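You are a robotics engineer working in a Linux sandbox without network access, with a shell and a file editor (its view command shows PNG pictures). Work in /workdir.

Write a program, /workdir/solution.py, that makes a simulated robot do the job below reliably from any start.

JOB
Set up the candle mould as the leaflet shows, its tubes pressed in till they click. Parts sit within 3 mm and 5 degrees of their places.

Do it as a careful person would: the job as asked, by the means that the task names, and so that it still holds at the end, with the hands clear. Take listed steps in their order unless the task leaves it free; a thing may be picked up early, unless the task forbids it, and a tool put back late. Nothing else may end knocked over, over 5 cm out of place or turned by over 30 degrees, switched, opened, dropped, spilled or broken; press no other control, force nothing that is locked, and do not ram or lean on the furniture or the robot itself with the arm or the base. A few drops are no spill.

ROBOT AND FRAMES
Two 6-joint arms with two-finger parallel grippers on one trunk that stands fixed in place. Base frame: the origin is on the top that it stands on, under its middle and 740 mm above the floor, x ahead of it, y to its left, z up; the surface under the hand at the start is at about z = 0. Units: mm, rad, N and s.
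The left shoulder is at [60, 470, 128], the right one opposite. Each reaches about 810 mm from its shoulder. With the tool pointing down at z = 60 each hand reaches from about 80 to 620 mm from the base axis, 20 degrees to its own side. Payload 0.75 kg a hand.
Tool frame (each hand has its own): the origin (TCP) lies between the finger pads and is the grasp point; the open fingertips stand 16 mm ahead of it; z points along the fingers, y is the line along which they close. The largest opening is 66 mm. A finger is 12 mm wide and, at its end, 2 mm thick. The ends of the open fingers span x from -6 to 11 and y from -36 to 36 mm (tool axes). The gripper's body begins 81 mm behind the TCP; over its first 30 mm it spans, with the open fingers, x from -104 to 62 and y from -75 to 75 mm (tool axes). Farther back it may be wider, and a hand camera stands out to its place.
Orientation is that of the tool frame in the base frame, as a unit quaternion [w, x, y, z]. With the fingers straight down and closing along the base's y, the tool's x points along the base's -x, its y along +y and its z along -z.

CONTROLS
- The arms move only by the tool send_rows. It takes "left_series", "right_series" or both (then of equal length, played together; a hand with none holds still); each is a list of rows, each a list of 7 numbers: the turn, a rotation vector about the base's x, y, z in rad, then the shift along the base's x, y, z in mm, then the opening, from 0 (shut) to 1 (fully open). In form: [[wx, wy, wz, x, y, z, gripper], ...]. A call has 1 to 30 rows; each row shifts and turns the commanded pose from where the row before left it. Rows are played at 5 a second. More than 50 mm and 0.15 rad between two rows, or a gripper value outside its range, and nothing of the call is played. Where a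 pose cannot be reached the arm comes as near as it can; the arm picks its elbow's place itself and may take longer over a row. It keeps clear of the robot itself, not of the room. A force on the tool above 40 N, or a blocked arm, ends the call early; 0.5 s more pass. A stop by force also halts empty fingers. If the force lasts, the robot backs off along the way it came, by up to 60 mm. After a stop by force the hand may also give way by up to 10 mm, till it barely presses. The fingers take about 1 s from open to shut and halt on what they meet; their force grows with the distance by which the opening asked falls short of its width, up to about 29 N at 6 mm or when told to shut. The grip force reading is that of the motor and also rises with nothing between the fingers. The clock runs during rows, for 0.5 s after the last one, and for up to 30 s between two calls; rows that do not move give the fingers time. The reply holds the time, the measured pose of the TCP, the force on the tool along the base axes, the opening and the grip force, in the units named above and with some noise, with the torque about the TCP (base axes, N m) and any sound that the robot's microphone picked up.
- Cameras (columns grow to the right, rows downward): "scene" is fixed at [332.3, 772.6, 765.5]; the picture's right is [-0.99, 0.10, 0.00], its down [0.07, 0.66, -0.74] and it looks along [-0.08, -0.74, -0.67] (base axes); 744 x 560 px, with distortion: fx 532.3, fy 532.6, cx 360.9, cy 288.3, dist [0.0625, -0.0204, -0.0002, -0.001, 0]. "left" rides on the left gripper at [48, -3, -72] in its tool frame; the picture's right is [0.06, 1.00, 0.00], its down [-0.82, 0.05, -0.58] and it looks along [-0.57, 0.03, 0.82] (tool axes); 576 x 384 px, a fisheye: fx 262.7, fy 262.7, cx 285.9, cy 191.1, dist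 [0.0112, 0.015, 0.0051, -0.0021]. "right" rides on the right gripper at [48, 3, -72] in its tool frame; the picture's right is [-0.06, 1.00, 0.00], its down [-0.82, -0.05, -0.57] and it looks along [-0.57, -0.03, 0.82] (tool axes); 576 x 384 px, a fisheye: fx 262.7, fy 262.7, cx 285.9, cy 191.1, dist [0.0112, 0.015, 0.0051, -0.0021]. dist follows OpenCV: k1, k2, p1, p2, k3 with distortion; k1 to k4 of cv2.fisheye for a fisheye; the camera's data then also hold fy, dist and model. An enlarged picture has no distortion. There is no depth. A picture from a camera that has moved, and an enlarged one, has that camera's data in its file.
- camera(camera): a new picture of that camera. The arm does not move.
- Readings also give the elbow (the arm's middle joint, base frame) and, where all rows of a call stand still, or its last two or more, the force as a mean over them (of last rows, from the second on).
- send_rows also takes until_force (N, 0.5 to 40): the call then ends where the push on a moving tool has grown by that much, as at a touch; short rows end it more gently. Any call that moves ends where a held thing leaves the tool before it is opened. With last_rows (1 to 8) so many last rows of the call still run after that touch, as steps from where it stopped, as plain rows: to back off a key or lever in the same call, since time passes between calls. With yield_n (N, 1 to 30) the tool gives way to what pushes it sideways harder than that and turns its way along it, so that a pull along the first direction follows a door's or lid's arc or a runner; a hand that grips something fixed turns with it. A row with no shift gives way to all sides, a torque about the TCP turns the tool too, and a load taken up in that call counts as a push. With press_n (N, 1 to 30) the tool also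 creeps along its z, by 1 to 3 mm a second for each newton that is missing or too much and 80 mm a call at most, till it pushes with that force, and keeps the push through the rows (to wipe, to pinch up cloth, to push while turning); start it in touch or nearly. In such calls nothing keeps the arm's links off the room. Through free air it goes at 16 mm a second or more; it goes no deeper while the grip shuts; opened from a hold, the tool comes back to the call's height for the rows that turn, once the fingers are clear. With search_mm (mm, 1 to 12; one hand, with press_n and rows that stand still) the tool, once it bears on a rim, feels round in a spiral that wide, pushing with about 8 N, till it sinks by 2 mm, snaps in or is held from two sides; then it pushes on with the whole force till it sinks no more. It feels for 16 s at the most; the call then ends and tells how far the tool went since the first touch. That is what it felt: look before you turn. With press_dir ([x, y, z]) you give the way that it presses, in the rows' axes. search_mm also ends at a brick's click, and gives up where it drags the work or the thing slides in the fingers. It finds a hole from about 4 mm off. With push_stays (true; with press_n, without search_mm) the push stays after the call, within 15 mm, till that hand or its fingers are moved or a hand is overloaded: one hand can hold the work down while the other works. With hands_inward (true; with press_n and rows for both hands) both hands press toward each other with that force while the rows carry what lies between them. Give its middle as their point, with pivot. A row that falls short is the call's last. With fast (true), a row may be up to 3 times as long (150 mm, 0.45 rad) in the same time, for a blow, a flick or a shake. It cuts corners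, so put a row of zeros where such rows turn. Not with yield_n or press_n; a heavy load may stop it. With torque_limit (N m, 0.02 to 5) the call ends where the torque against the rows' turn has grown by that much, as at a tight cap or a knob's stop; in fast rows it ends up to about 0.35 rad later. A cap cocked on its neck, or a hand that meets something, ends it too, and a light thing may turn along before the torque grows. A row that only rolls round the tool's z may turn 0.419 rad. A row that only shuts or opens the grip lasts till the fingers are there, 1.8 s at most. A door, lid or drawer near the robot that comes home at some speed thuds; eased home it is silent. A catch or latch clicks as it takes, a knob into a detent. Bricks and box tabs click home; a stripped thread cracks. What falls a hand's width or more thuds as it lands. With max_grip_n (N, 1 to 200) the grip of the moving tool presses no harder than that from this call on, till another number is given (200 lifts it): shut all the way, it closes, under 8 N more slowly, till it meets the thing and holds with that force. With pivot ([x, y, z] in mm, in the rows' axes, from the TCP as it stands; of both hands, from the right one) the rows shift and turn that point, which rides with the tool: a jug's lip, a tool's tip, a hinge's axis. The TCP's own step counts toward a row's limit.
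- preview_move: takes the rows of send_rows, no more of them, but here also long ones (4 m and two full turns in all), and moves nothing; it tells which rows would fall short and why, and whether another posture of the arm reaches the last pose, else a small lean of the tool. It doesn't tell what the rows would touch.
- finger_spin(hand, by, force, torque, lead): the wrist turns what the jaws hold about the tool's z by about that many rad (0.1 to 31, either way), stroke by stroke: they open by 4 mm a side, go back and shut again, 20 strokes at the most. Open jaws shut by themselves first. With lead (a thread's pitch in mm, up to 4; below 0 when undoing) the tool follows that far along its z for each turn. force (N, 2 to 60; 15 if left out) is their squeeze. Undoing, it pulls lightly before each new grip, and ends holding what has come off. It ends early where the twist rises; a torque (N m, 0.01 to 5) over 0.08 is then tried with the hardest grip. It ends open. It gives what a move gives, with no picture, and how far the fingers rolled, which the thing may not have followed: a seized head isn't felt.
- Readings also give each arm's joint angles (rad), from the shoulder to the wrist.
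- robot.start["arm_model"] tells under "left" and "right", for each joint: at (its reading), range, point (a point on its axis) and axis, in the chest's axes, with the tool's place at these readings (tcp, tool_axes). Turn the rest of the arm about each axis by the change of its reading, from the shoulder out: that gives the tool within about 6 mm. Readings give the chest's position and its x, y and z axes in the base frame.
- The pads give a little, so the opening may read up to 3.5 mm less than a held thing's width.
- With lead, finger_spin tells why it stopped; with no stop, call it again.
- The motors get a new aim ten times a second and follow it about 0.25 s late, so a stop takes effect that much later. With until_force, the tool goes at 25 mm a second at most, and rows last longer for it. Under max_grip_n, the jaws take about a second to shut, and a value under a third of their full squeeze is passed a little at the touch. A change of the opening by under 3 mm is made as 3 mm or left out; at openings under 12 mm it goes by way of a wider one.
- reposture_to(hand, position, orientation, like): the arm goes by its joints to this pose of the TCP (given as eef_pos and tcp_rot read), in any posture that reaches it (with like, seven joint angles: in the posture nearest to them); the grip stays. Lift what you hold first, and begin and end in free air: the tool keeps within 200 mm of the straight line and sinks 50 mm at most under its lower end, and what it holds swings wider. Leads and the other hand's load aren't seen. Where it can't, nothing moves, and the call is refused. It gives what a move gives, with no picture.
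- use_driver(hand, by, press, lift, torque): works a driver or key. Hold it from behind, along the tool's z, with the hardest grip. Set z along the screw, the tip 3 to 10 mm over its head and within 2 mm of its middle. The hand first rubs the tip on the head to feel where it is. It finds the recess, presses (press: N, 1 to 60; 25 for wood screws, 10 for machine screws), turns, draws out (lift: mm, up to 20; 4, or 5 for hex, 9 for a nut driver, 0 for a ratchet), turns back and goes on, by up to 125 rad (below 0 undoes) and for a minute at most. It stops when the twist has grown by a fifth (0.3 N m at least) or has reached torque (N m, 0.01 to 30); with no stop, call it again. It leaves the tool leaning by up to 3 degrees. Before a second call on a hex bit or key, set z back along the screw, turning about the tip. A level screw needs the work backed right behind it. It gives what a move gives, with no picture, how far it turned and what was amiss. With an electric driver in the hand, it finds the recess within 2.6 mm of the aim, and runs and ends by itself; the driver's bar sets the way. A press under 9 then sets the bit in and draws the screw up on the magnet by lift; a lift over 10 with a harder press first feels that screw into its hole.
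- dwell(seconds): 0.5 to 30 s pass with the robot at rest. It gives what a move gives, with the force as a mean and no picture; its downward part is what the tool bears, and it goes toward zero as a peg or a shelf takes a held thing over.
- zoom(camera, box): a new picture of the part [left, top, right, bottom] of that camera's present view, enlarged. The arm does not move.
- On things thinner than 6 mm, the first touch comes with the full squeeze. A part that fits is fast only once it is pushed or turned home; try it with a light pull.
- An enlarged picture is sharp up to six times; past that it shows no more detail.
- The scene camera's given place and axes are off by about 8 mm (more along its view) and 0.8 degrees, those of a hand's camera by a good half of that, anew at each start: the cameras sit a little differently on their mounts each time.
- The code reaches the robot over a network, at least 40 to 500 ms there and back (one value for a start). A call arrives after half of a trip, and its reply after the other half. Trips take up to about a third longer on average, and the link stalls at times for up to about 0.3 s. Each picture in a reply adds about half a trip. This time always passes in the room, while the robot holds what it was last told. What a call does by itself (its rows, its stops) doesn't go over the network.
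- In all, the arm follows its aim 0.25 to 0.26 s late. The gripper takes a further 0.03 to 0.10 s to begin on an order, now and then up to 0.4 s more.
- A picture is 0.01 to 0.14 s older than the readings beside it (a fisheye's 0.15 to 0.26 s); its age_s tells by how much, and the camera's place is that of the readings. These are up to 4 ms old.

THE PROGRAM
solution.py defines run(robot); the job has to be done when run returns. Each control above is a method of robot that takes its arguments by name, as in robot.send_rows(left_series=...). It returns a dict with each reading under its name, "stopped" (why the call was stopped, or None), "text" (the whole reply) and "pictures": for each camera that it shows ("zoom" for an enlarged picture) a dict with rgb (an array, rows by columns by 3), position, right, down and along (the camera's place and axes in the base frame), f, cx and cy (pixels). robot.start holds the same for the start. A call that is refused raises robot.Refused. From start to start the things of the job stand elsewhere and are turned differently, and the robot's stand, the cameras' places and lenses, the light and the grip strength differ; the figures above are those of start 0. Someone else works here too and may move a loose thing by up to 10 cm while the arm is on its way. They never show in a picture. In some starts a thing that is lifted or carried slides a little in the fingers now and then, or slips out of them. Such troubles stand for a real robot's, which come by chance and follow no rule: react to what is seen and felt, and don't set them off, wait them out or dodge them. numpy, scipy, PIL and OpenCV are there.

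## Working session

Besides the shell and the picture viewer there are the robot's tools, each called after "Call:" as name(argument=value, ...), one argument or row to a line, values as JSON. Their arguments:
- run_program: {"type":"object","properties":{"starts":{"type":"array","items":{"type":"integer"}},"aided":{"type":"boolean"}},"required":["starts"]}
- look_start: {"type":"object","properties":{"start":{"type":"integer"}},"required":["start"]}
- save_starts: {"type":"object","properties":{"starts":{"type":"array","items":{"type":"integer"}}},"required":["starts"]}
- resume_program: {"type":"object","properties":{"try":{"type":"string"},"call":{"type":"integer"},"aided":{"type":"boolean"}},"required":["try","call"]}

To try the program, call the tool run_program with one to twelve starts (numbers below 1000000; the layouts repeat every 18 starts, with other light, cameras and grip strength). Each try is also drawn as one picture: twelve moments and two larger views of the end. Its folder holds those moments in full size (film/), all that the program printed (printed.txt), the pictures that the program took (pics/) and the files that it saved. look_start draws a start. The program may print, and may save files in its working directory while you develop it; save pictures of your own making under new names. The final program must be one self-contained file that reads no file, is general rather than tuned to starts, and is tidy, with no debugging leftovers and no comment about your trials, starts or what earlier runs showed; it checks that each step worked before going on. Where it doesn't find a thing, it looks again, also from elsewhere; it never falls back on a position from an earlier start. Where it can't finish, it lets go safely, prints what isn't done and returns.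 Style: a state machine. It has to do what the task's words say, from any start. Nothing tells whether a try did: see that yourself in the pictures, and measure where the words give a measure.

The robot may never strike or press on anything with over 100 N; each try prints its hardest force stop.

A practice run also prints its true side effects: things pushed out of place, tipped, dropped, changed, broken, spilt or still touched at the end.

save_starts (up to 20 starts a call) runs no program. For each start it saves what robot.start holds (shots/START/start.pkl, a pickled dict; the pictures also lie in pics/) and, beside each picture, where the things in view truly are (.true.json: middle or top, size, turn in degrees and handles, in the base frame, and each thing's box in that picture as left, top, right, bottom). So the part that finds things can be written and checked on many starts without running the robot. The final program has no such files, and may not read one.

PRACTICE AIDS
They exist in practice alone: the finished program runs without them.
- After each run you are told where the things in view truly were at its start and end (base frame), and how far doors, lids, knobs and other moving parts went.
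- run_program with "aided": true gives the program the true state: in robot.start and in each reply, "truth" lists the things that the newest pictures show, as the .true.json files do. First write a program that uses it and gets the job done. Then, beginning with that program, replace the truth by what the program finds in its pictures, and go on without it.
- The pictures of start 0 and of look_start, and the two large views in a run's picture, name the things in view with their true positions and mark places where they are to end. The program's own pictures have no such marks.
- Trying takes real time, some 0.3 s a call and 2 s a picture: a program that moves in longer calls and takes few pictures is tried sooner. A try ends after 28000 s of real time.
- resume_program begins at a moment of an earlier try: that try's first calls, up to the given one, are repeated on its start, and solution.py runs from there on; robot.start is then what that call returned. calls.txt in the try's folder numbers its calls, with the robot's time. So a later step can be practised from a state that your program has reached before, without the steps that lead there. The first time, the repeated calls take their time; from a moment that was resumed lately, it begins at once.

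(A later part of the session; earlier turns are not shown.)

```bash
cd /workdir; cat src/d_view.py src/e_arm.py
```

```text
# ------------------------------------------------------------------ pictures

def lens_project(lens, points):
    """Pixels of points that are given in the camera's axes."""
    x, y, z = np.moveaxis(np.asarray(points, float), -1, 0)
    if lens.get("model") == "fisheye":
        r = np.hypot(x, y) + 1e-9
        t = np.arctan2(r, z)
        scale = t * np.polyval(np.r_[lens["dist"][::-1], 1], t * t) / r
    else:
        scale = 1 / np.maximum(z, 1e-3)
        if "dist" in lens:
            r2 = np.minimum((x * x + y * y) * scale ** 2, 1.5)
            scale = scale * (1 + r2 * (lens["dist"][0] + r2 * lens["dist"][1]))
    return np.stack([lens["f"] * x * scale + lens["cx"],
                     lens.get("fy", lens["f"]) * y * scale + lens["cy"]], -1)


def lens_rays(lens, pixels):
    """Unit vectors, in a hand camera's axes, toward what the pixels show."""
    flat = (pixels - (lens["cx"], lens["cy"])) / lens["f"]
    if lens.get("model") != "fisheye":
        return unit(np.c_[flat, np.ones(len(flat))])
    t = np.linspace(0, 1.5, 60)
    t = np.interp(np.linalg.norm(flat, axis=1), t * np.polyval(np.r_[lens["dist"][::-1], 1], t * t), t)
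    return np.c_[unit(flat) * np.sin(t)[:, None], np.cos(t)]


def camera_pose(picture):
    u, _, v = np.linalg.svd(np.array([picture[k] for k in ("right", "down", "along")], float).T)
    return pose(picture["position"], u @ v)


def sample(image, pixels, border=0):
    pixels = np.asarray(pixels, np.float32)
    if not pixels.size:
        return np.zeros(pixels.shape[:-1] + image.shape[2:], image.dtype)
    grid = pixels if pixels.ndim == 3 else pixels.reshape(1, -1, 2)
    out = cv2.remap(image, grid, None, cv2.INTER_LINEAR, borderValue=border)
    return out.reshape(pixels.shape[:-1] + image.shape[2:])


class View:
    """A picture, the best guess at its camera's pose, and the edges in it."""
    BINS = 8

    def __init__(self, picture, T=None):
        self.lens, self.rgb = picture, np.ascontiguousarray(picture["rgb"])
        self.T = camera_pose(picture) if T is None else T
        self._tensor = self._chamfer = self.free = self.colours = None

    @property
    def eye(self):
        return self.T[:3, 3]

    def project(self, points):
        return lens_project(self.lens, apply(inv(self.T), points))

    def shows(self, points):
        uv = self.project(points)
        inside = ((uv > 3) & (uv < np.array(self.rgb.shape[1::-1]) - 4)).all(-1)
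        return inside & ((np.asarray(points) - self.eye) @ self.T[:3, 2] > 5)

    @property
    def tensor(self):
        """Colour gradients as (xx, xy, yy), in units of the weakest step that counts as an edge."""
        if self._tensor is None:
            image = np.sqrt(cv2.GaussianBlur(self.rgb.astype(np.float32), (0, 0), 1.0) + 12)
            grey = image.mean(2, keepdims=True)
            image = grey + 2.2 * cv2.GaussianBlur(image - grey, (0, 0), 0.7)
            gx, gy = (cv2.Sobel(image, -1, *d, ksize=3) / 8 for d in ((1, 0), (0, 1)))
            tensor = np.dstack([(a * b).sum(2) for a, b in ((gx, gx), (gx, gy), (gy, gy))])
            grain = np.median(tensor[..., 0] + tensor[..., 2])
            self._tensor = tensor / max(3.5 * grain, 0.045 ** 2)
        return self._tensor

    @property
    def chamfer(self):
        """For each direction, how far every pixel is from an edge that faces that way."""
        if self._chamfer is None:
            xx, xy, yy = np.moveaxis(self.tensor, 2, 0)
            facing = np.arctan2(2 * xy, xx - yy) / 2
            strength = 100 * np.sqrt(np.minimum(xx + yy, 9e4))
            gx, gy = ((strength * f(facing)).astype(np.int16) for f in (np.cos, np.sin))
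            edges = cv2.Canny(gx, gy, 110, 220, L2gradient=True) > 0
            maps = []
            for k in range(self.BINS):
                near = np.abs(wrap(2 * (facing - k * np.pi / self.BINS))) < 1.8 * np.pi / self.BINS
                maps.append(cv2.distanceTransform((~(edges & near)).astype(np.uint8), cv2.DIST_L2, 3))
            self._chamfer = np.array(maps)
        return self._chamfer

    def edges_across(self, pixels, normals, reach, keep=5):
        """The offsets and weights of the clearest edges on each pixel's normal."""
        offsets = np.arange(-reach - 1, reach + 2)
        along = normals[:, ::-1] * (1, -1)
        line = pixels[:, None] + offsets[:, None] * normals[:, None]
        tensor = sum(sample(self.tensor, line + k * along[:, None]) for k in (-1.5, 0, 1.5)) / 3

        def power(n):
            return (tensor * np.c_[n[:, 0] ** 2, 2 * n[:, 0] * n[:, 1], n[:, 1] ** 2][:, None]).sum(2)

        profile = np.sqrt(np.maximum(power(normals) - 2 * power(along), 0))
        a, b, c = profile[:, :-2], profile[:, 1:-1], profile[:, 2:]
        peak = np.where((b > a) & (b >= c) & (b > 0.7), b, 0)
        where = offsets[1:-1] + np.clip((a - c) / np.minimum(2 * (a - 2 * b + c), -1e-6), -0.5, 0.5)
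        best = np.argsort(-peak, 1)[:, :keep]
        peak, where = np.take_along_axis(peak, best, 1), np.take_along_axis(where, best, 1)
        return where, peak / (peak + 2.0)


# ------------------------------------------------------------------ fitting a shape to edges

@dataclass
class Fit:
    T: np.ndarray
    score: float = 0.0      # the share of the visible outline that lies on edges
    count: int = 0          # outline points in view
    merit: float = -np.inf
    cov: np.ndarray = None  # of the twist

    @property
    def evidence(self):
        """Grows with the edges that it explains, and shrinks with those that it claims in vain."""
        return self.count * max(self.merit - 0.2, -1)

    def good(self, score=0.6, count=40):
        return self.score >= score and self.count >= count


class Outline:
    """The visible edge points of a shape in one view, and how they move with its pose."""

    def __init__(self, view, shape, T, others=()):
        points, tangents = shape.outline(apply(inv(T), view.eye))
        keep = view.shows(apply(T, points))
        points, tangents = points[keep], tangents[keep] @ T[:3, :3].T
        points = apply(T, points)
        for other, place in ((shape, T), *others):
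            back = inv(place)
            keep = ~other.blocks(apply(back, points), apply(back, view.eye))
            points, tangents = points[keep], tangents[keep]
        keep = np.abs((unit(points - view.eye) * tangents).sum(1)) < 0.995
        self.view, self.points, tangents = view, points[keep], tangents[keep]
        self.pixels = view.project(self.points)
        self.normals = unit(view.project(self.points + 0.1 * tangents) - self.pixels)[:, ::-1] * (1, -1)
        arms = self.points - T[:3, 3]
        moves = [np.cross(axis, arms) for axis in (X, Y, Z)] + [X, Y, Z]
        steps = [1e-4] * 3 + [1e-2] * 3
        self.motion = np.stack([(view.project(self.points + move * h) - self.pixels) / h
                                for move, h in zip(moves, steps)], -1)
        self.across = np.einsum("ni,nik->nk", self.normals, self.motion)


def search_starts(outline, ways, wanted):
    """Try a grid over the ways that the pose may be off; give the best distinct matches."""
    pick = np.linspace(0, len(outline.pixels) - 1, min(len(outline.pixels), 160)).astype(int)
    motion = outline.motion[pick] @ ways.T
    _, spread, axes = np.linalg.svd(motion.reshape(-1, len(ways)), full_matrices=False)
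    spread = spread / np.sqrt(len(pick))
    step = 3.0
    while np.prod(2 * np.round(2.6 * spread / step) + 1) > 16000:
        step *= 1.12
    halves = np.round(2.6 * spread / step).astype(int)
    grid = np.stack(np.meshgrid(*[np.arange(-n, n + 1) for n in halves], indexing="ij"), -1)
    grid = grid.reshape(-1, len(spread))
    guesses = (grid * step / np.maximum(spread, 1e-6)) @ axes
    keep = (guesses ** 2).sum(1) < 3.3 ** 2
    grid, guesses = grid[keep], guesses[keep]
    chamfer = outline.view.chamfer
    uv = outline.pixels[pick] + (guesses @ motion.reshape(-1, len(ways)).T).reshape(len(guesses), -1, 2)
    uv = np.clip(uv + 0.5, 0, np.array(chamfer.shape[:0:-1]) - 1).astype(np.int32)
    facing = np.round(yaw_of(outline.normals[pick].T) / np.pi * View.BINS).astype(int) % View.BINS
    near = np.maximum(1 - chamfer[facing, uv[..., 1], uv[..., 0]] / (1.3 * step + 1), 0)
    merit = near.mean(1) - 0.004 * (guesses ** 2).sum(1)
    starts = []
    while len(starts) < wanted and merit.max() > 0.1:
        best = merit.argmax()
        starts.append(guesses[best])
        merit[np.abs(grid - grid[best]).max(1) <= 1] = 0
    return starts, step


def rough_match(view, shape, T, others, blur=14.0):
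    """How much nearer the outline lies to edges of its direction than to those across it."""
    outline = Outline(view, shape, T, others)
    u, v = (outline.pixels + 0.5).astype(int).T
    facing = np.round(yaw_of(outline.normals.T) / np.pi * View.BINS).astype(int)
    along, across = (np.exp(-view.chamfer[k % View.BINS, v, u] / blur) for k in (facing, facing + View.BINS // 2))
    return (along - 0.5 * across).sum() / (len(u) + 60)


def refine(views, shape, T0, ways, z, blur):
    """Pull the outline onto the edges. views: pairs of a view and what else stands in it."""
    for blur in (blur, max(1.6, blur / 2), 1.1, 0.9):
        T = twisted(T0, z @ ways)
        outlines = [Outline(view, shape, T, others) for view, others in views]
        outlines = [o for o in outlines if len(o.pixels)]
        if sum(len(o.pixels) for o in outlines) < 12:
            return Fit(T)
        found = [o.view.edges_across(o.pixels, o.normals, int(2.5 * blur + 3)) for o in outlines]
        where, weight = (np.vstack(part) for part in zip(*found))
        J = np.vstack([o.across for o in outlines]) @ ways.T
        step = np.zeros(len(ways))
        for width in np.geomspace(blur, max(0.9, blur / 2), 5):
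            off = where - (J @ step)[:, None]
            belief = weight * np.exp(-off ** 2 / (2 * width ** 2))
            share = belief / (belief.sum(1, keepdims=True) + 0.12)
            trust = 0.35 / width ** 2
            info = J.T @ (J * (trust * share.sum(1))[:, None]) + np.eye(len(ways))
            step += np.linalg.solve(info, trust * J.T @ (share * off).sum(1) - z - step)
        z = z + step
    off = np.abs(where - (J @ step)[:, None])
    hits = ((off < 1.5) & (weight > 0.3)).any(1)
    merit = (weight * np.exp(-off ** 2 / 3)).max(1).sum() / (len(hits) + 25) - 0.003 * z @ z
    return Fit(twisted(T0, z @ ways), hits.mean(), len(hits), merit, ways.T @ np.linalg.inv(info) @ ways)


def fit_shape(views, shape, T0, ways, tries=4):
    """The pose near T0 at which the shape's outline best matches the views."""
    outline = max((Outline(view, shape, T0, others) for view, others in views),
                  key=lambda o: len(o.pixels))
    if len(outline.pixels) < 12:
        return Fit(T0)
    starts, step = search_starts(outline, ways, tries)
    fits = [refine(views, shape, T0, ways, z, max(2.5, 0.9 * step)) for z in starts]
    return max(fits, key=lambda fit: fit.merit, default=Fit(T0))


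# ------------------------------------------------------------------ the arms

UPPER_ARM, FOREARM, HAND = np.array([59.55, 0, 300.0]), 300.0, 199.7
# The wrist always bends the same way and the elbow stays bent, so no path meets a singular posture.
JOINT_LOW = np.array([-2.4, -1.4, 0.5, -2.95, 0.3, -2.95])
JOINT_HIGH = np.array([2.4, 1.15, 2.9, 2.95, 2.05, 2.95])
FULL_GAP = 66.0
DROOP = np.array([2.5, 2.2, 2.5, 4, 6, 60]) * 1e-3            # rad that a joint gives for each N m
STICTION = np.array([4.5, 2, 6.8, 6, 3.5, 6.5]) * 1e-3      # rad that it trails its aim unloaded
STICTION_LOAD = np.array([0, 1.5, 0.87, 0, 0, 0]) * 1e-3    # and for each N m on it


class Arm:
    """Kinematics of one arm. Joint angles q are true ones: the motors' readings plus offsets."""

    def __init__(self, name, start):
        self.name, self.side = name, 1 if name == "left" else -1
        self.shoulder = np.add(start["chest position"], start["arm_model"][name]["point"][1])
        self.offset = np.zeros(6)
        self.lens = start["pictures"][name]
        self.read(start)
        self.given_mount = inv(self.reading) @ camera_pose(self.lens)
        self.mount = self.given_mount
        self.grip = min(self.gap / FULL_GAP, 1.0)
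        self.holding = self.in_hand = None
        self.lag_error = np.zeros((6, 2))
        self.lag_doubt = np.tile(np.diag([3e-3, 1.5e-3]) ** 2, (6, 1, 1))
        self.guess_aim(self.motors + self.lag(self.q, 0))

    def read(self, reply):
        w, x, y, z = reply[f"{self.name}_tcp_rot"]
        self.reading = pose(reply[f"{self.name}_eef_pos"], Rotation.from_quat([x, y, z, w]).as_matrix())
        self.motors = np.array(reply[f"{self.name}_joint angles"])[[0, 1, 3, 4, 5, 6]]
        self.motors[[0, 3, 5]] *= -self.side
        self.motors = self.motors_at(self.reading)
        self.gap = reply[f"{self.name}_opening"]

    def motors_at(self, reading):
        """The motors' angles, more finely than they are reported, where the pose tells them."""
        fine = self.solve(reading, limited=False)
        return fine if np.abs(fine - self.motors).max() < 0.03 else self.motors

    @property
    def q(self):
        return self.motors + self.offset

    @property
    def tool(self):
        return self.chain(self.q)[0]

    @property
    def carried(self):
        """The pose of the part that it holds, or held last."""
        return self.tool @ self.in_hand

    @property
    def load(self):
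        return self.holding and (self.holding.kind, self.in_hand)

    def chain(self, q):
        """The tool's pose, the elbow, the wrist and the joints' axes."""
        q = np.moveaxis(np.asarray(q, float), -1, 0)
        waist = spin(2, q[0])
        fore = waist @ spin(1, q[1] + q[2])
        elbow = self.shoulder + waist @ spin(1, q[1]) @ UPPER_ARM
        wrist = elbow + FOREARM * fore[..., 2]
        rolled = fore @ spin(2, q[3])
        turn = rolled @ spin(1, q[4]) @ spin(2, q[5])
        axes = (waist[..., 2], waist[..., 1], waist[..., 1], fore[..., 2], rolled[..., 1], turn[..., 2])
        return pose(wrist + HAND * turn[..., 2], turn), elbow, wrist, np.stack(axes, -2)

    def solve(self, T, limited=True):
        """Joint angles for tool poses; NaN where there are none."""
        x, y, z = np.moveaxis(T[..., :3, 3] - HAND * T[..., :3, 2] - self.shoulder, -1, 0)
        upper, crook = np.linalg.norm(UPPER_ARM), np.arctan2(UPPER_ARM[0], UPPER_ARM[2])
        cos = (x * x + y * y + z * z - upper ** 2 - FOREARM ** 2) / (2 * upper * FOREARM)
        bend = np.arccos(np.where(np.abs(cos) < 1, cos, np.nan))
        lean = np.arctan2(np.hypot(x, y), z) - np.arctan2(FOREARM * np.sin(bend), upper + FOREARM * cos)
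        waist = np.arctan2(y, x)
        M = np.swapaxes(spin(2, waist) @ spin(1, lean + bend), -1, -2) @ T[..., :3, :3]
        q = np.stack([waist, lean - crook, bend + crook, np.arctan2(M[..., 1, 2], M[..., 0, 2]),
                      np.arccos(np.clip(M[..., 2, 2], -1, 1)), np.arctan2(M[..., 2, 1], -M[..., 2, 0])], -1)
        if limited:
            q = np.where(((q >= JOINT_LOW) & (q <= JOINT_HIGH)).all(-1, keepdims=True), q, np.nan)
        return q

    def torques(self, q, force, point, last=5):
        """N m about each joint, from a force (N) at a point of the link after joint `last`."""
        _, elbow, wrist, axes = self.chain(q)
        pivots = np.array([self.shoulder, self.shoulder, elbow, wrist, wrist, wrist])
        return (np.cross(point - pivots, force) * axes).sum(1) / 1000 * (np.arange(6) <= last)

    def lag(self, q, way):
        """How far the aim must lie from q for each joint to stop there when it comes that way."""
        tool, elbow, wrist, _ = self.chain(q)
        weights = ((7.8, 0.3 * self.shoulder + 0.7 * elbow, 1), (7.4, 0.45 * elbow + 0.55 * wrist, 2),
                   (8.8, apply(tool, (-10, 0, -115)), 5))
        load = sum(self.torques(q, -Z * weight, point, last) for weight, point, last in weights)
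        middle = self.lag_error[:, 0] - DROOP * load
        return middle + way * (STICTION + STICTION_LOAD * np.abs(load) + self.lag_error[:, 1])

    def learn_lag(self, aim, way, travel):
        """Improve the lag from where a free move ended (a small Kalman filter for each joint)."""
        miss = aim - self.motors - self.lag(self.q, way)
        if self.unsure:
            self.aim, self.unsure = self.aim - miss * np.abs(way), self.unsure - 1
            return
        for j in np.flatnonzero(way):
            doubt = self.lag_doubt[j] + np.diag([0.6e-3 + 3e-3 * min(travel, 1), 0.3e-3]) ** 2
            seen = np.array([1, way[j]])
            gain = doubt @ seen / (seen @ doubt @ seen + 0.8e-3 ** 2)
            self.lag_error[j] += gain * np.clip(miss[j], -0.02, 0.02)
            self.lag_doubt[j] = doubt - np.outer(gain, seen @ doubt)
        self.lag_error[:, 1] = np.clip(self.lag_error[:, 1], -0.7 * STICTION, 0.008)

    def guess_aim(self, aim):
        """The robot has set its own aim; the next two free moves tell where exactly."""
        self.aim, self.unsure = aim.copy(), 2

    def balls(self, q, gap=None):
        """Centres and radii of balls that fill the gripper, then the wrist, forearm and upper arm."""
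        tool, elbow, wrist, _ = self.chain(q)
        hand = hand_balls(self.gap if gap is None else gap)
        links = [apply(tool, [(-8, 0, -150)])[..., 0, :], wrist]
        links += [wrist + (elbow - wrist) * t for t in np.linspace(0.15, 1, 7)]
        links += [elbow + (self.shoulder - elbow) * t for t in np.linspace(0.17, 0.85, 5)]
        centres = np.concatenate([apply(tool, hand[:, :3]), np.stack(links, -2)], -2)
        return centres, np.r_[hand[:, 3], 42, 45, np.full(12, 38)]


def ball_gaps(centres, radii, other_centres, other_radii):
    apart = np.linalg.norm(centres[..., :, None, :] - other_centres[..., None, :, :], axis=-1)
    return (apart - radii[:, None] - other_radii).min((-1, -2))


class Stopped(Exception):
    """A move ended early."""


class Rig:
    """The robot's two arms and cameras."""
    STILL = 6e-4    # rad: a joint that is this near its goal is left alone

    def __init__(self, robot):
        self.robot = robot
        self.arms = [Arm(name, robot.start) for name in ("left", "right")]
        self.heard = ""

    def other(self, arm):
        return self.arms[arm is self.arms[0]]

    def has_heard(self, sounds):
        return any(sound in self.heard for sound in sounds)

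    def play(self, arm, aims, grip=None, **options):
        """Lead the motors' aim through these joint angles, one row for each where it can."""
        arm.grip = arm.grip if grip is None else grip
        rows = []
        for aim in aims:
            turn = twist_between(arm.chain(arm.aim)[0], arm.chain(aim)[0])
            pieces = int(max(np.linalg.norm(turn[:3]) / 0.14, np.linalg.norm(turn[3:]) / 47)) + 1
            poses = arm.chain(np.linspace(arm.aim, aim, pieces + 1))[0]
            rows += [[*map(float, twist_between(a, b)), float(arm.grip)] for a, b in zip(poses, poses[1:])]
            arm.aim = np.array(aim)
        for chunk in np.array_split(rows, -(-len(rows) // 30)):
            reply = self.robot.send_rows(**{f"{arm.name}_series": chunk.tolist()}, **options)
            for each in self.arms:
                each.read(reply)
            self.heard += "".join(line for line in reply["text"].splitlines() if "heard" in line)
            if reply["stopped"]:
                arm.guess_aim(arm.motors)
                raise Stopped(reply["stopped"])

    def follow(self, arm, path, free=True, rest=True, **options):
        """Move through joint angles, a row apart, aiming ahead by each joint's stiction."""
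        start = last = arm.q
        way, aims = np.zeros(6), []
        for q in path:
            moving = np.abs(q - last) > self.STILL
            way, last = np.where(moving, np.sign(q - last), way), np.where(moving, q, last)
            aims.append(q - arm.offset + arm.lag(q, way))
        ease = [path[-1] - arm.offset + arm.lag(path[-1], 0)] if rest else []
        self.play(arm, aims + aims[-1:] * 2 + ease, **options)
        if free:
            arm.learn_lag(aims[-1], way, np.abs(path[-1] - start).max())

    def travel(self, arm, corners, speed=36.0):
        """Move along straight pieces in joint space, starting and ending gently."""
        dense = np.vstack([np.linspace(a, b, 40, endpoint=False)
                           for a, b in zip([arm.q, *corners], corners)] + [corners[-1]])
        places = arm.chain(dense)[0][:, :3, 3]
        cost = np.maximum(np.linalg.norm(np.diff(places, axis=0), axis=1) / speed,
                          np.abs(np.diff(dense, axis=0)).max(1) / 0.11)
        clock = np.r_[0, np.cumsum(cost + 1e-9)]
        steps = np.arange(int(clock[-1]) + 3)
        pace = np.minimum(1, 0.4 * np.minimum(steps + 1, steps[::-1] + 0.7))
        times = np.cumsum(pace) / pace.sum() * clock[-1]
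        self.follow(arm, np.array([np.interp(times, clock, joint) for joint in dense.T]).T)

    def line(self, arm, goal, speed=12.0, **options):
        """Move the tool straight to a pose."""
        start = arm.tool
        move = twist_between(start, goal)
        count = int(max(np.linalg.norm(move[3:]) / speed, np.linalg.norm(move[:3]) / 0.06)) + 1
        path = arm.solve(np.array([twisted(start, move * (k + 1) / count) for k in range(count)]), False)
        if not np.abs(np.diff(np.vstack([arm.q, path]), axis=0)).max() < 0.6:
            raise Stopped("the arm cannot follow that line")
        self.follow(arm, path, **options)

    def settle(self, arm, goal, point, within, loose, tries=4):
        """Correct the pose till a point of the tool is where the goal puts it, less strictly along `loose`."""
        for _ in range(tries):
            off = apply(arm.tool, point) - apply(goal, point)
            off -= 0.65 * loose * (off @ loose)
            if np.linalg.norm(off) < within and np.linalg.norm(twist_between(arm.tool, goal)[:3]) < 0.6 * DEG:
                return
            self.line(arm, goal)

    def push(self, arm, goal, force, point, rows=6):
        """Aim so far beyond a pose that the soft joints press with about this force at the point."""
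        q = arm.solve(goal, False)
        torque = arm.torques(q, force, point)
        aim = q - arm.offset + arm.lag(q, np.tanh(torque / 0.3)) + DROOP * torque
        self.play(arm, [*np.linspace(arm.aim, aim, rows + 1)[1:], aim, aim])

    def relax(self, arm):
        """Stop pressing: aim at where the arm is."""
        self.play(arm, np.linspace(arm.aim, arm.motors + arm.lag(arm.q, 0), 4)[1:])

    def set_gap(self, arm, gap):
        if abs(gap / FULL_GAP - arm.grip) > 0.01:
            self.play(arm, [arm.aim] * 3, grip=gap / FULL_GAP)

    def view(self, arm, around=None):
        """The hand camera's whole picture, or an enlarged one that holds the points given."""
        if around is None:
            picture = self.robot.camera(camera=arm.name)["pictures"][arm.name]
        else:
            uv = lens_project(arm.lens, apply(inv(arm.tool @ arm.mount), around))
            size = np.array(arm.lens["rgb"].shape[1::-1])
            low, high = np.clip(uv.min(0) - 6, 0, size - 40), np.clip(uv.max(0) + 6, 40, size)
            box = [*np.minimum(low, high - 40), *np.maximum(high, low + 40)]
            picture = self.robot.zoom(camera=arm.name, box=[int(v) for v in box])["pictures"]["zoom"]
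        view = View(picture)
        view.arm, view.gap, view.motors = arm, arm.gap, arm.motors_at(view.T @ inv(arm.given_mount))
        view.other_arm = self.other(arm).balls(self.other(arm).q)
        return place_view(view)


def place_view(view):
    """Give a hand camera's view its pose, by the arm's present calibration."""
    view.tool = view.arm.chain(view.motors + view.arm.offset)[0]
    view.T = view.tool @ view.arm.mount
    view.fingers = (finger_shape(view.gap), view.tool)
    return view
```

```bash
cd /workdir; cat src/f_room.py src/g_find.py src/h_calib.py
```

```text
# ------------------------------------------------------------------ keeping clear

TALLEST, SAFE_HEIGHT = 265.0, 160.0     # of anything on the table, and of the loose parts
REARMOST = -250.0       # no part of an arm goes farther back than the robot itself stands
TABLE_TRUST = 8.0       # the fingers may come this much nearer to the table than to anything on it


class Room:
    """What stands on the table, and ways for an arm between it."""

    def __init__(self, rig):
        self.rig, self.things, self.table = rig, [], None
        self.fixed = [(MAST, np.eye(4))] + [(ARM_FOOT, pose(a.shoulder * (1, 1, 0))) for a in rig.arms]
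        self.random = np.random.default_rng(0)

    def all(self, kind):
        return [thing for thing in self.things if thing.kind == kind]

    def one(self, kind):
        return next(iter(self.all(kind)), None)

    def scenery(self, *without):
        return [(thing.shape, thing.T) for thing in self.things if thing not in without]

    def overlaps(self, thing):
        """Would the thing stand inside another? Only pins stand in their block."""
        centre, radius = thing.shape.bounds()
        points = apply(thing.T, np.vstack([centre, centre + 0.8 * (thing.shape.points[::5] - centre)]))
        others = [t for t in self.things if {t.kind, thing.kind} != {"pin", "pin block"}]
        return any(shape.distance(apply(inv(T), points)).min() < -1.5 or np.linalg.norm(
            apply(T, shape.bounds()[0]) - points[0]) < 15 for shape, T in self.fixed + [(t.shape, t.T) for t in others])

    def is_free(self, thing, T, margin=-3.0):
        """Is there room for a part at that pose, between the loose things or, with a margin, all things?"""
        balls = PART_BALLS[thing.kind]
        others = [(t.shape, t.T) for t in self.things if t is not thing and (
            margin > 0 or t.slot is None and t.kind in PART_BALLS)]
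        return all(shape.room_for(apply(inv(place) @ T, balls[:, :3]), balls[:, 3]) > margin
                   for shape, place in self.fixed + others)

    def clearance(self, arm, q, gap=None, load=None, handled=None, gone=None, floor=0.0, other_arm=True):
        """The least room (mm) around the arm in each posture.

        load: a part's kind and pose in the hand. handled: a thing that the fingers may touch.
        gone: a thing that will have been taken away by then.
        """
        q = np.asarray(q)
        out = np.full(q.shape[:-1], -np.inf)
        valid = ~np.isnan(q).any(-1)
        if not valid.any():
            return out
        centres, radii = arm.balls(q[valid], gap)
        links, link_radii = centres[:, -12:], radii[-12:]
        centres, radii = centres[:, :-5], radii[:-5]
        if load:
            balls = PART_BALLS[load[0]]
            carried = apply(arm.chain(q[valid])[0] @ load[1], balls[:, :3])
            centres, radii = np.concatenate([carried, centres], 1), np.r_[balls[:, 3], radii]
        bulky = radii > 12.5
        above = centres[..., 2] - radii - np.broadcast_to(floor, valid.shape)[valid][:, None]
        above += np.where(bulky, 0, np.clip(4 * above, 0, TABLE_TRUST))
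        room = np.minimum(above.min(1), (links[..., 0] - link_radii).min(1) - REARMOST)
        for shape, T in self.fixed + self.scenery(arm.holding, handled, gone):
            room = np.minimum(room, shape.room_for(apply(inv(T), centres), radii))
        if handled:
            room = np.minimum(room, handled.shape.room_for(apply(inv(handled.T), centres[:, bulky]), radii[bulky]))
        bulky[-9:] = False
        room = np.minimum(room, 22 + ball_gaps(centres[:, bulky], radii[bulky], links[:, :7], link_radii[:7]))
        room = np.minimum(room, ball_gaps(centres[:, :-7], radii[:-7], links[:, 7:], link_radii[7:]))
        if other_arm:
            other = self.rig.other(arm)
            room = np.minimum(room, ball_gaps(centres, radii, *other.balls(other.q)) - 20)
        out[valid] = room
        return out

    def route(self, arm, goal, margin, floor):
        """Corners of a clear way in joint space, or None. Near its ends it may be as tight as they are."""
        load, ends = arm.load, np.array([arm.q, goal])
        end_places = arm.chain(ends)[0][:, :3, 3]
        end_room = self.clearance(arm, ends, load=load)
        end_height = self.clearance(arm, ends, load=load, floor=floor)

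        def clear(a, b):
            q = np.linspace(a, b, int(np.abs(b - a).max() / 0.035) + 3)
            apart = arm.chain(q)[0][:, None, :3, 3] - end_places
            need = np.minimum(margin, (end_room - 2 + 0.2 * np.linalg.norm(apart, axis=-1)).min(1))
            height = np.minimum(0, (end_height - 3 + 0.6 * np.linalg.norm(apart[..., :2], axis=-1)).min(1))
            return (self.clearance(arm, q, load=load, floor=floor + height - need) >= need).all()

        def raised(q):
            tool = arm.chain(q)[0]
            inward = unit((arm.shoulder - tool[:3, 3]) * (1, 1, 0))
            lifts = [Z * up + inward * back for up in (40, 90, 150, 220) for back in (0, 40, 90)]
            found = arm.solve(shifted(tool, np.array(lifts)))
            return [q] + [p for p in found[~np.isnan(found).any(1)] if clear(q, p)]

        if clear(*ends):
            return [goal]
        starts, goals = raised(ends[0]), raised(goal)
        ways = [[a, b] for a in starts for b in goals]
        for _ in range(80):
            a, b = (side[self.random.integers(len(side))] for side in (starts, goals))
            via = (a + b) / 2 + self.random.normal((0, -0.4, 0, 0, 0, 0), (0.3, 0.3, 0.3, 0.6, 0.4, 0.6))
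            ways.append([a, np.clip(via, JOINT_LOW, JOINT_HIGH), b])
        weights = np.array([3, 3, 2, 1, 1, 0.5])
        ways.sort(key=lambda way: np.linalg.norm(np.diff([ends[0], *way, goal], axis=0) * weights, axis=1).sum())
        for way in ways:
            if all(clear(a, b) for a, b in zip(way, way[1:])):
                return [*way, goal]
        return None

    def go(self, arm, goal, floor=None):
        """Travel above the height of loose things where that can be done: they may have been moved."""
        floor = floor or (SAFE_HEIGHT if self.things else TALLEST)
        for margin, level in ((25, floor), (12, floor), (15, floor - 60), (8, floor - 110)):
            corners = self.route(arm, goal, margin, level)
            if corners:
                return self.rig.travel(arm, corners)
        raise Stopped("there is no clear way")

    def viewpoints(self, arm, eye, target, floor=0.0):
        """Postures that put the hand's camera at the eye, looking at the target."""
        camera = pose(eye, turn_onto(-Z, np.subtract(target, eye)) @ spin(0, np.pi))
        q = arm.solve(camera @ pose(turn=spin(2, np.arange(0, 360, 10) * DEG)) @ inv(arm.mount))
        return q[self.clearance(arm, q, floor=floor, other_arm=False) > 10]


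# ------------------------------------------------------------------ finding things by their colours

# Logarithms of red / green, blue / green and green, less those of the table: middle and spread.
COLOURS = {"table": ((0, 0, -0.05), (0.045, 0.04, 0.45)),
           "grey": ((0.23, 0, -0.15), (0.075, 0.045, 0.6)),
           "brown": ((0.6, -0.37, -0.5), (0.11, 0.16, 0.3)),
           "pale": ((0.41, -0.28, 0.03), (0.055, 0.06, 0.25)),
           "blue": ((-0.08, 0.22, -0.65), (0.14, 0.08, 0.45)),
           "red": ((1.15, -0.11, -0.92), (0.22, 0.09, 0.4)),
           "black": ((0.2, 0, -1.8), (0.15, 0.1, 0.3))}
TABLE_TOP = np.array([(x, y, 0.0) for x in range(-40, 461, 10) for y in range(-520, 521, 10)])

# Things on the table as patches: colour, weight, height, middle (along, across) and size (along, across).
PATTERNS = {
    "base": (("brown", 1, 18, 0, 0, 204, 80),),
    "tube": (("grey", 1.6, 14, 0, 0, 118, 22), ("grey", -1.2, 14, 0, 0, 146, 50)),
    "pan": (("blue", 1.3, 14, 0, 0, 188, 52),),
    "bar": (("brown", 1.6, 14, 0, 0, 178, 14), ("brown", -1.2, 14, 0, 0, 202, 38)),
    "pin": (("red", 0.8, 7, 65, 0, 14, 11), ("grey", 0.7, 7, -12, 0, 120, 5),
            ("grey", -0.7, 7, -12, 0, 120, 23)),
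    "tube block": (("pale", 1.5, 18, 0, 0, 178, 48), ("pale", -0.8, 18, 0, 0, 210, 80)),
    "pin block": (("pale", 1.5, 48, 0, 0, 168, 48), ("pale", -0.8, 48, 0, 0, 200, 80)),
    "leaflet": (("grey", 0.25, 18, 0, -87, 410, 12), ("grey", 0.25, 100, 0, -45, 410, 12),
                ("grey", 0.25, 230, 0, 21, 410, 12), ("table", 0.25, 0, 0, -115, 420, 20))}
# Points of each thing that show its colour from all sides.
MARKS = {kind: (colour, np.array(list(itertools.product(*axes)), float)) for kind, colour, *axes in (
    ("tube", "grey", [0], [0], range(8, 113, 8)), ("pan", "blue", range(-84, 85, 14), (-21, 21), [6]),
    ("bar", "brown", (-82, -72, -45, -30, -15, 15, 30, 45, 72, 82), [0], [9]), ("pin", "red", [0], [0], (137, 141)),
    ("tube block", "pale", (-82, -30, 30, 82), (-16, 16), [20]), ("pin block", "pale", (-76, -30, 30, 76), (-16, 16), [46]),
    ("leaflet", "grey", range(-200, 201, 40), [-90], [13]))}


def pixel_rays(view):
    """The direction of every other pixel, in the base's axes."""
    v, u = np.mgrid[0:view.rgb.shape[0]:2, 0:view.rgb.shape[1]:2] + 0.5
    return (lens_rays(view.lens, np.c_[u.ravel(), v.ravel()]) @ view.T[:3, :3].T).reshape(u.shape + (3,))


def hidden_by(shape, T, eye, rays):
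    centre, radius = shape.bounds()
    centre = apply(T, centre) - eye
    near = rays @ centre > (np.sqrt(centre @ centre - radius ** 2) if centre @ centre > radius ** 2 else -np.inf)
    near[near] = shape.blocks(apply(inv(T), eye + 2000 * rays[near]), apply(inv(T), eye))
    return near


def free_pixels(view):
    """Every other pixel of a hand camera's view: 1 where the robot is not in the way."""
    if view.free is None:
        rays = pixel_rays(view)
        hidden = hidden_by(*view.fingers, view.eye, rays) | (rays @ view.T[:3, 2] < 0.45)
        for centre, radius in zip(*view.other_arm):
            centre = centre - view.eye
            hidden |= rays @ centre > np.sqrt(max(centre @ centre - radius ** 2, 0))
        view.free = 1 - cv2.dilate(hidden.astype(np.uint8), np.ones((5, 5), np.uint8))
    return view.free


def in_sight(view, points, free=None):
    ahead = (points - view.eye) @ view.T[:3, 2] > 10
    return ahead & (sample(free_pixels(view) if free is None else free, view.project(points) / 2 - 0.25) > 0)


def colour_logs(view):
    logs = np.log(cv2.GaussianBlur(view.rgb.astype(np.float32), (0, 0), 0.8) + 8)
    return logs @ np.array([[1, 0, 0], [-1, -1, 1], [0, 1, 0]], np.float32)


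def colour_shares(view):
    """For each colour, how likely it is at every pixel."""
    if view.colours is None:
        logs = colour_logs(view)
        table = sample(logs, view.project(TABLE_TOP[in_sight(view, TABLE_TOP)]))
        logs = logs - np.median(table[table[:, 0] <= np.percentile(table[:, 0], 60)], 0)
        odds = np.array([np.exp(-0.5 * (((logs - middle) / spread) ** 2).sum(2)) / np.prod(spread) ** 0.5
                         for middle, spread in COLOURS.values()], np.float32)
        view.colours = dict(zip(COLOURS, odds / (odds.sum(0) + 0.02)))
    return view.colours


class Chart:
    """The colours of some views, laid onto level planes over the table."""
    CELL = 3.5

    def __init__(self, views, middle=(270, 0), reach=630):
        self.views, self.planes = views, {}
        self.free = [free_pixels(view).copy() for view in views]
        self.rays = [pixel_rays(view) for view in views]
        steps = np.arange(-reach, reach + 1, self.CELL)
        self.cells = np.array(middle[:2]) + np.stack(np.meshgrid(steps, steps), -1)
        self.allowed = np.ones(self.cells.shape[:2], bool)
        self.sights = {}

    def leave_out(self, scenery):
        """Don't count the pixels that show these things."""
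        for view, free, rays in zip(self.views, self.free, self.rays):
            for shape, T in scenery:
                free[hidden_by(shape, T, view.eye, rays)] = 0
        if scenery:
            self.planes.clear()

    def plane(self, colour, z):
        if z not in self.sights:
            points = np.dstack([self.cells, np.full(self.cells.shape[:2], z)])
            self.sights[z] = [(view.project(points).astype(np.float32),
                               (np.maximum(unit(view.eye - points)[..., 2], 0) ** 4).astype(np.float32))
                              for view in self.views]
        if (colour, z) not in self.planes:
            total, weights = 0, 1e-4
            for view, free, (pixels, steep) in zip(self.views, self.free, self.sights[z]):
                weight = steep * sample(free, pixels / 2 - 0.25)
                total, weights = total + weight * sample(colour_shares(view)[colour], pixels), weights + weight
            self.planes[colour, z] = total / weights
        return self.planes[colour, z]

    def table_outline(self):
        table = cv2.erode((self.plane("table", 0) > 0.6).astype(np.uint8), np.ones((7, 7), np.uint8))
        _, labels, stats, _ = cv2.connectedComponentsWithStats(table)
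        points = self.cells[(stats[labels, cv2.CC_STAT_AREA] > 1500) & (table > 0)]
        return ConvexHull(points).equations

    def peaks(self, score, count, least, apart):
        """The best cells of a score, as (score, row, column)."""
        score, found = np.float32(score * self.allowed), []
        while len(found) < count and score.max() > least:
            i, j = np.unravel_index(score.argmax(), score.shape)
            found.append((score[i, j], i, j))
            cv2.circle(score, (int(j), int(i)), int(apart / self.CELL), 0, -1)
        return found

    def matches(self, kind, count, least=0.45):
        """The likeliest places of a pattern, as (score, pose on the table)."""
        size = len(self.cells)
        side = int(1.42 * size) | 1
        best, yaws = np.zeros((size, size), np.float32), np.zeros((size, size))
        lopsided = any(patch[3] or patch[4] for patch in PATTERNS[kind])
        for degrees in range(0, 360 if lopsided else 180, 3 if kind in ("pin", "tube") else 6):
            level = cv2.getRotationMatrix2D(((size - 1) / 2, (size - 1) / 2), degrees, 1)
            level[:, 2] += (side - size) / 2
            score = 0
            for colour, weight, z, along, across, *patch in PATTERNS[kind]:
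                offset = np.array([[0, 0, along], [0, 0, across]]) / self.CELL
                turned = cv2.warpAffine(self.plane(colour, z), level - offset, (side, side))
                score = score + weight * cv2.blur(turned, tuple(int(p / self.CELL) | 1 for p in patch))
            score = cv2.warpAffine(score, level, (size, size), flags=cv2.INTER_LINEAR | cv2.WARP_INVERSE_MAP)
            best, yaws = np.maximum(best, score), np.where(score > best, degrees * DEG, yaws)
        return [(s, flat_pose(*self.cells[i, j], yaws[i, j])) for s, i, j in self.peaks(best, count, least, 24)]

    def posts(self, colour, heights, radius, count, least=0.35):
        """The likeliest places of a round upright thing, as (score, pose on the table)."""
        inner, outer = (int(k * radius / self.CELL) | 1 for k in (1.4, 4))
        layers = [self.plane(colour, z) for z in heights]
        score = np.min([1.2 * cv2.blur(a, (inner, inner)) - 0.8 * cv2.blur(a, (outer, outer))
                        for a in layers], 0)
        return [(s, flat_pose(*self.cells[i, j], 0)) for s, i, j in self.peaks(score, count, least, 30)]


def agreement(views, thing, scenery=(), colour=None):
    """How much of the thing has its own colour, or another, in the views that show its place."""
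    colour, points, shares = colour or MARKS[thing.kind][0], apply(thing.T, MARKS[thing.kind][1]), []
    for view in views:
        seen = in_sight(view, points) & (unit(view.eye - points)[:, 2] > 0.5)
        for shape, T in scenery:
            seen[seen] = ~shape.blocks(apply(inv(T), points[seen]), apply(inv(T), view.eye))
        if seen.mean() > 0.5:
            shares.append(sample(colour_shares(view)[colour], view.project(points[seen])).mean())
    return np.mean(shares) if shares else 0.0


def table_ways(T, middle, shift, turn, height=1.0):
    return np.vstack([slides(X * shift, Y * shift, Z * height), turns(T, middle, Z * turn * DEG)])


def guesses(chart, kind, count):
    """Poses that a thing of this kind may have, the likeliest first."""
    if kind == "pin":
        yield from (shifted(T, Z * PIN_IN_BLOCK) for _, T in chart.posts("red", (141, 148), 7.8, count + 2))
    found = [(score, T @ RESTS[kind][0]) for score, T in chart.matches(kind, 3 * count + 1)]
    if kind == "tube":
        found += chart.posts("grey", (14, 48, 100), 13, count)
    yield from (T for _, T in sorted(found, key=lambda guess: -guess[0]))


def sharpened(views, thing, scenery):
    """The thing's pose by its edges in the view that shows it best."""
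    points = apply(thing.T, thing.shape.points[::4])
    view = max(views, key=lambda v: in_sight(v, points).mean() ** 2 * unit(v.eye - thing.middle)[2]
               / np.linalg.norm(v.eye - thing.middle))
    ways = table_ways(thing.T, thing.middle, *((20, 3, 2) if thing.kind == "leaflet" else (3.5, 3, 1)))
    fit = fit_shape([(view, [view.fingers, *scenery])], thing.shape, thing.T, ways, 3)
    return fit.T if fit.good(0.65, 25) else thing.T


def find_things(chart, room, wanted):
    """Add to the room what the chart shows of the things wanted (kind: how many)."""
    if room.table is not None:
        chart.allowed = (chart.cells @ room.table[:, :2].T + room.table[:, 2]).max(-1) < -10
    chart.leave_out(room.fixed + room.scenery())
    for kind, count in wanted.items():
        found = []
        for T in guesses(chart, kind, count) if count > 0 else ():
            thing = Thing(kind, T)
            if not room.overlaps(thing) and agreement(chart.views, thing, room.scenery()) > 0.5:
                if kind != "tube":
                    thing.T = sharpened(chart.views, thing, room.scenery())
                found.append(thing)
                room.things.append(thing)
            if len(found) == count:
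                break
        chart.leave_out([(thing.shape, thing.T) for thing in found])


# ------------------------------------------------------------------ calibration

def camera_ways(view, T, angle, shift):
    """The ways in which a thing seems off because the camera's pose is."""
    return np.vstack([turns(T, view.eye, *np.eye(3) * angle * DEG), slides(*np.eye(3) * shift)])


class Calibration:
    """The joints' offsets, the cameras' mounts and the things' places that best explain what was seen."""
    OFFSETS = np.array([1.0, 0.6, 1.0, 2.5, 2.5, 2.5]) * DEG
    TIP = pose((0, 0, 10))

    def __init__(self, arms):
        self.arms, self.base, self.sightings, self.bearings = arms, None, [], []
        self.mounts = {arm: (arm.given_mount, np.r_[np.full(3, 0.45 * DEG), 5, 5, 5]) for arm in arms}

    def count(self, arm):
        return sum(view.arm is arm for view, *_ in self.sightings)

    def knows_mount(self, arm):
        return self.mounts[arm][0] is not arm.given_mount

    def see_fingers(self, view):
        """Learn where the camera sits from the fingers in its picture."""
        view.T = view.tool @ view.arm.given_mount
        fit = fit_shape([(view, ())], view.fingers[0], view.tool, camera_ways(view, view.tool, 0.5, 5))
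        if fit.good(0.85):
            view.arm.mount = inv(fit.T) @ view.T
            self.mounts[view.arm] = view.arm.mount, np.r_[np.full(3, 0.45 * DEG), 0.4, 0.4, 0.7]
        return fit.good(0.85)

    def see_base(self, view, scenery=()):
        """The base is large and rigid enough to tell the camera's whole pose."""
        doubt = ((2.8, 10), (1.8, 7), (1.3, 5), (1.0, 4))[min(self.count(view.arm), 3)]
        fit = Fit(self.base.T)
        for _ in range(3):
            fit = max(fit, fit_shape([(view, [view.fingers, *scenery])], self.base.shape, fit.T,
                                     camera_ways(view, fit.T, *doubt), 6), key=lambda f: f.merit)
            if fit.good(0.87):
                break
        if fit.good(0.75, 200):
            slack = np.vstack([turns(fit.T, view.eye, *np.eye(3) * 0.08 * DEG),
                               turns(fit.T, fit.T[:3, 3], X * 0.5 * DEG, Y * 0.5 * DEG, Z * 0.15 * DEG),
                               slides(*0.3 * np.eye(3), 0.007 * (fit.T[:3, 3] - view.eye))])
            whiten = np.linalg.inv(np.linalg.cholesky(2 * fit.cov + slack.T @ slack))
            self.sightings.append((view, view.T, fit.T, whiten))
            self.solve()
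        return fit

    def see_landmarks(self, views, room):
        """Other things tell the directions in which the cameras saw them."""
        for view, thing in itertools.product(views, room.things):
            if thing.kind in ("tube", "leaflet") or unit(view.eye - thing.middle)[2] < 0.5:
                continue
            if in_sight(view, apply(thing.T, thing.shape.points[::4])).mean() > 0.8:
                ways = np.vstack([turns(thing.T, view.eye, *view.T[:3, :2].T * 0.6 * DEG),
                                  turns(thing.T, thing.middle, Z * DEG)])
                fit = fit_shape([(view, [view.fingers, *room.scenery(thing)])], thing.shape, thing.T, ways, 2)
                if fit.good(0.7):
                    self.bearings.append((view, thing, unit(apply(inv(view.T), Thing(thing.kind, fit.T).middle))))
        self.solve()

    def unpack(self, x):
        found = {}
        for arm, own in zip(self.arms, x[:24].reshape(2, 12)):
            mount, play = self.mounts[arm]
            found[arm] = own[:6] * self.OFFSETS, twisted(self.TIP, own[6:] * play) @ inv(self.TIP) @ mount
        return found

    def solve(self):
        things = list(dict.fromkeys([self.base] + [thing for _, thing, _ in self.bearings]))
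        views = list(dict.fromkeys(seen[0] for seen in self.sightings + self.bearings))
        middles = {thing: thing.middle for thing in things}

        def moves(x):
            return dict(zip(things, np.c_[x[25:].reshape(-1, 2), np.zeros(len(things))]))

        def misses(x):
            found, shifts = self.unpack(x), moves(x)
            back = {v: inv(v.arm.chain(v.motors + found[v.arm][0])[0] @ found[v.arm][1]) for v in views}
            base = twisted(self.base.T, np.r_[Z * x[24], shifts[self.base]])
            errors = [whiten @ twist_between(seen, camera @ back[view] @ base)
                      for view, camera, seen, whiten in self.sightings]
            errors += [(unit(apply(back[view], middles[thing] + shifts[thing])) - seen) / (0.12 * DEG)
                       for view, thing, seen in self.bearings]
            return np.concatenate([x[:24], x[24:] / 1e3] + [e / (1 + e @ e / 10) ** 0.3 for e in errors])

        x = least_squares(misses, np.zeros(25 + 2 * len(things)), method="lm", xtol=1e-4, ftol=1e-4).x
        for arm, (offset, mount) in self.unpack(x).items():
            arm.offset, arm.mount = offset, mount
        for thing, shift in moves(x).items():
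            thing.T = twisted(thing.T, np.r_[Z * x[24] * (thing is self.base), shift])
```

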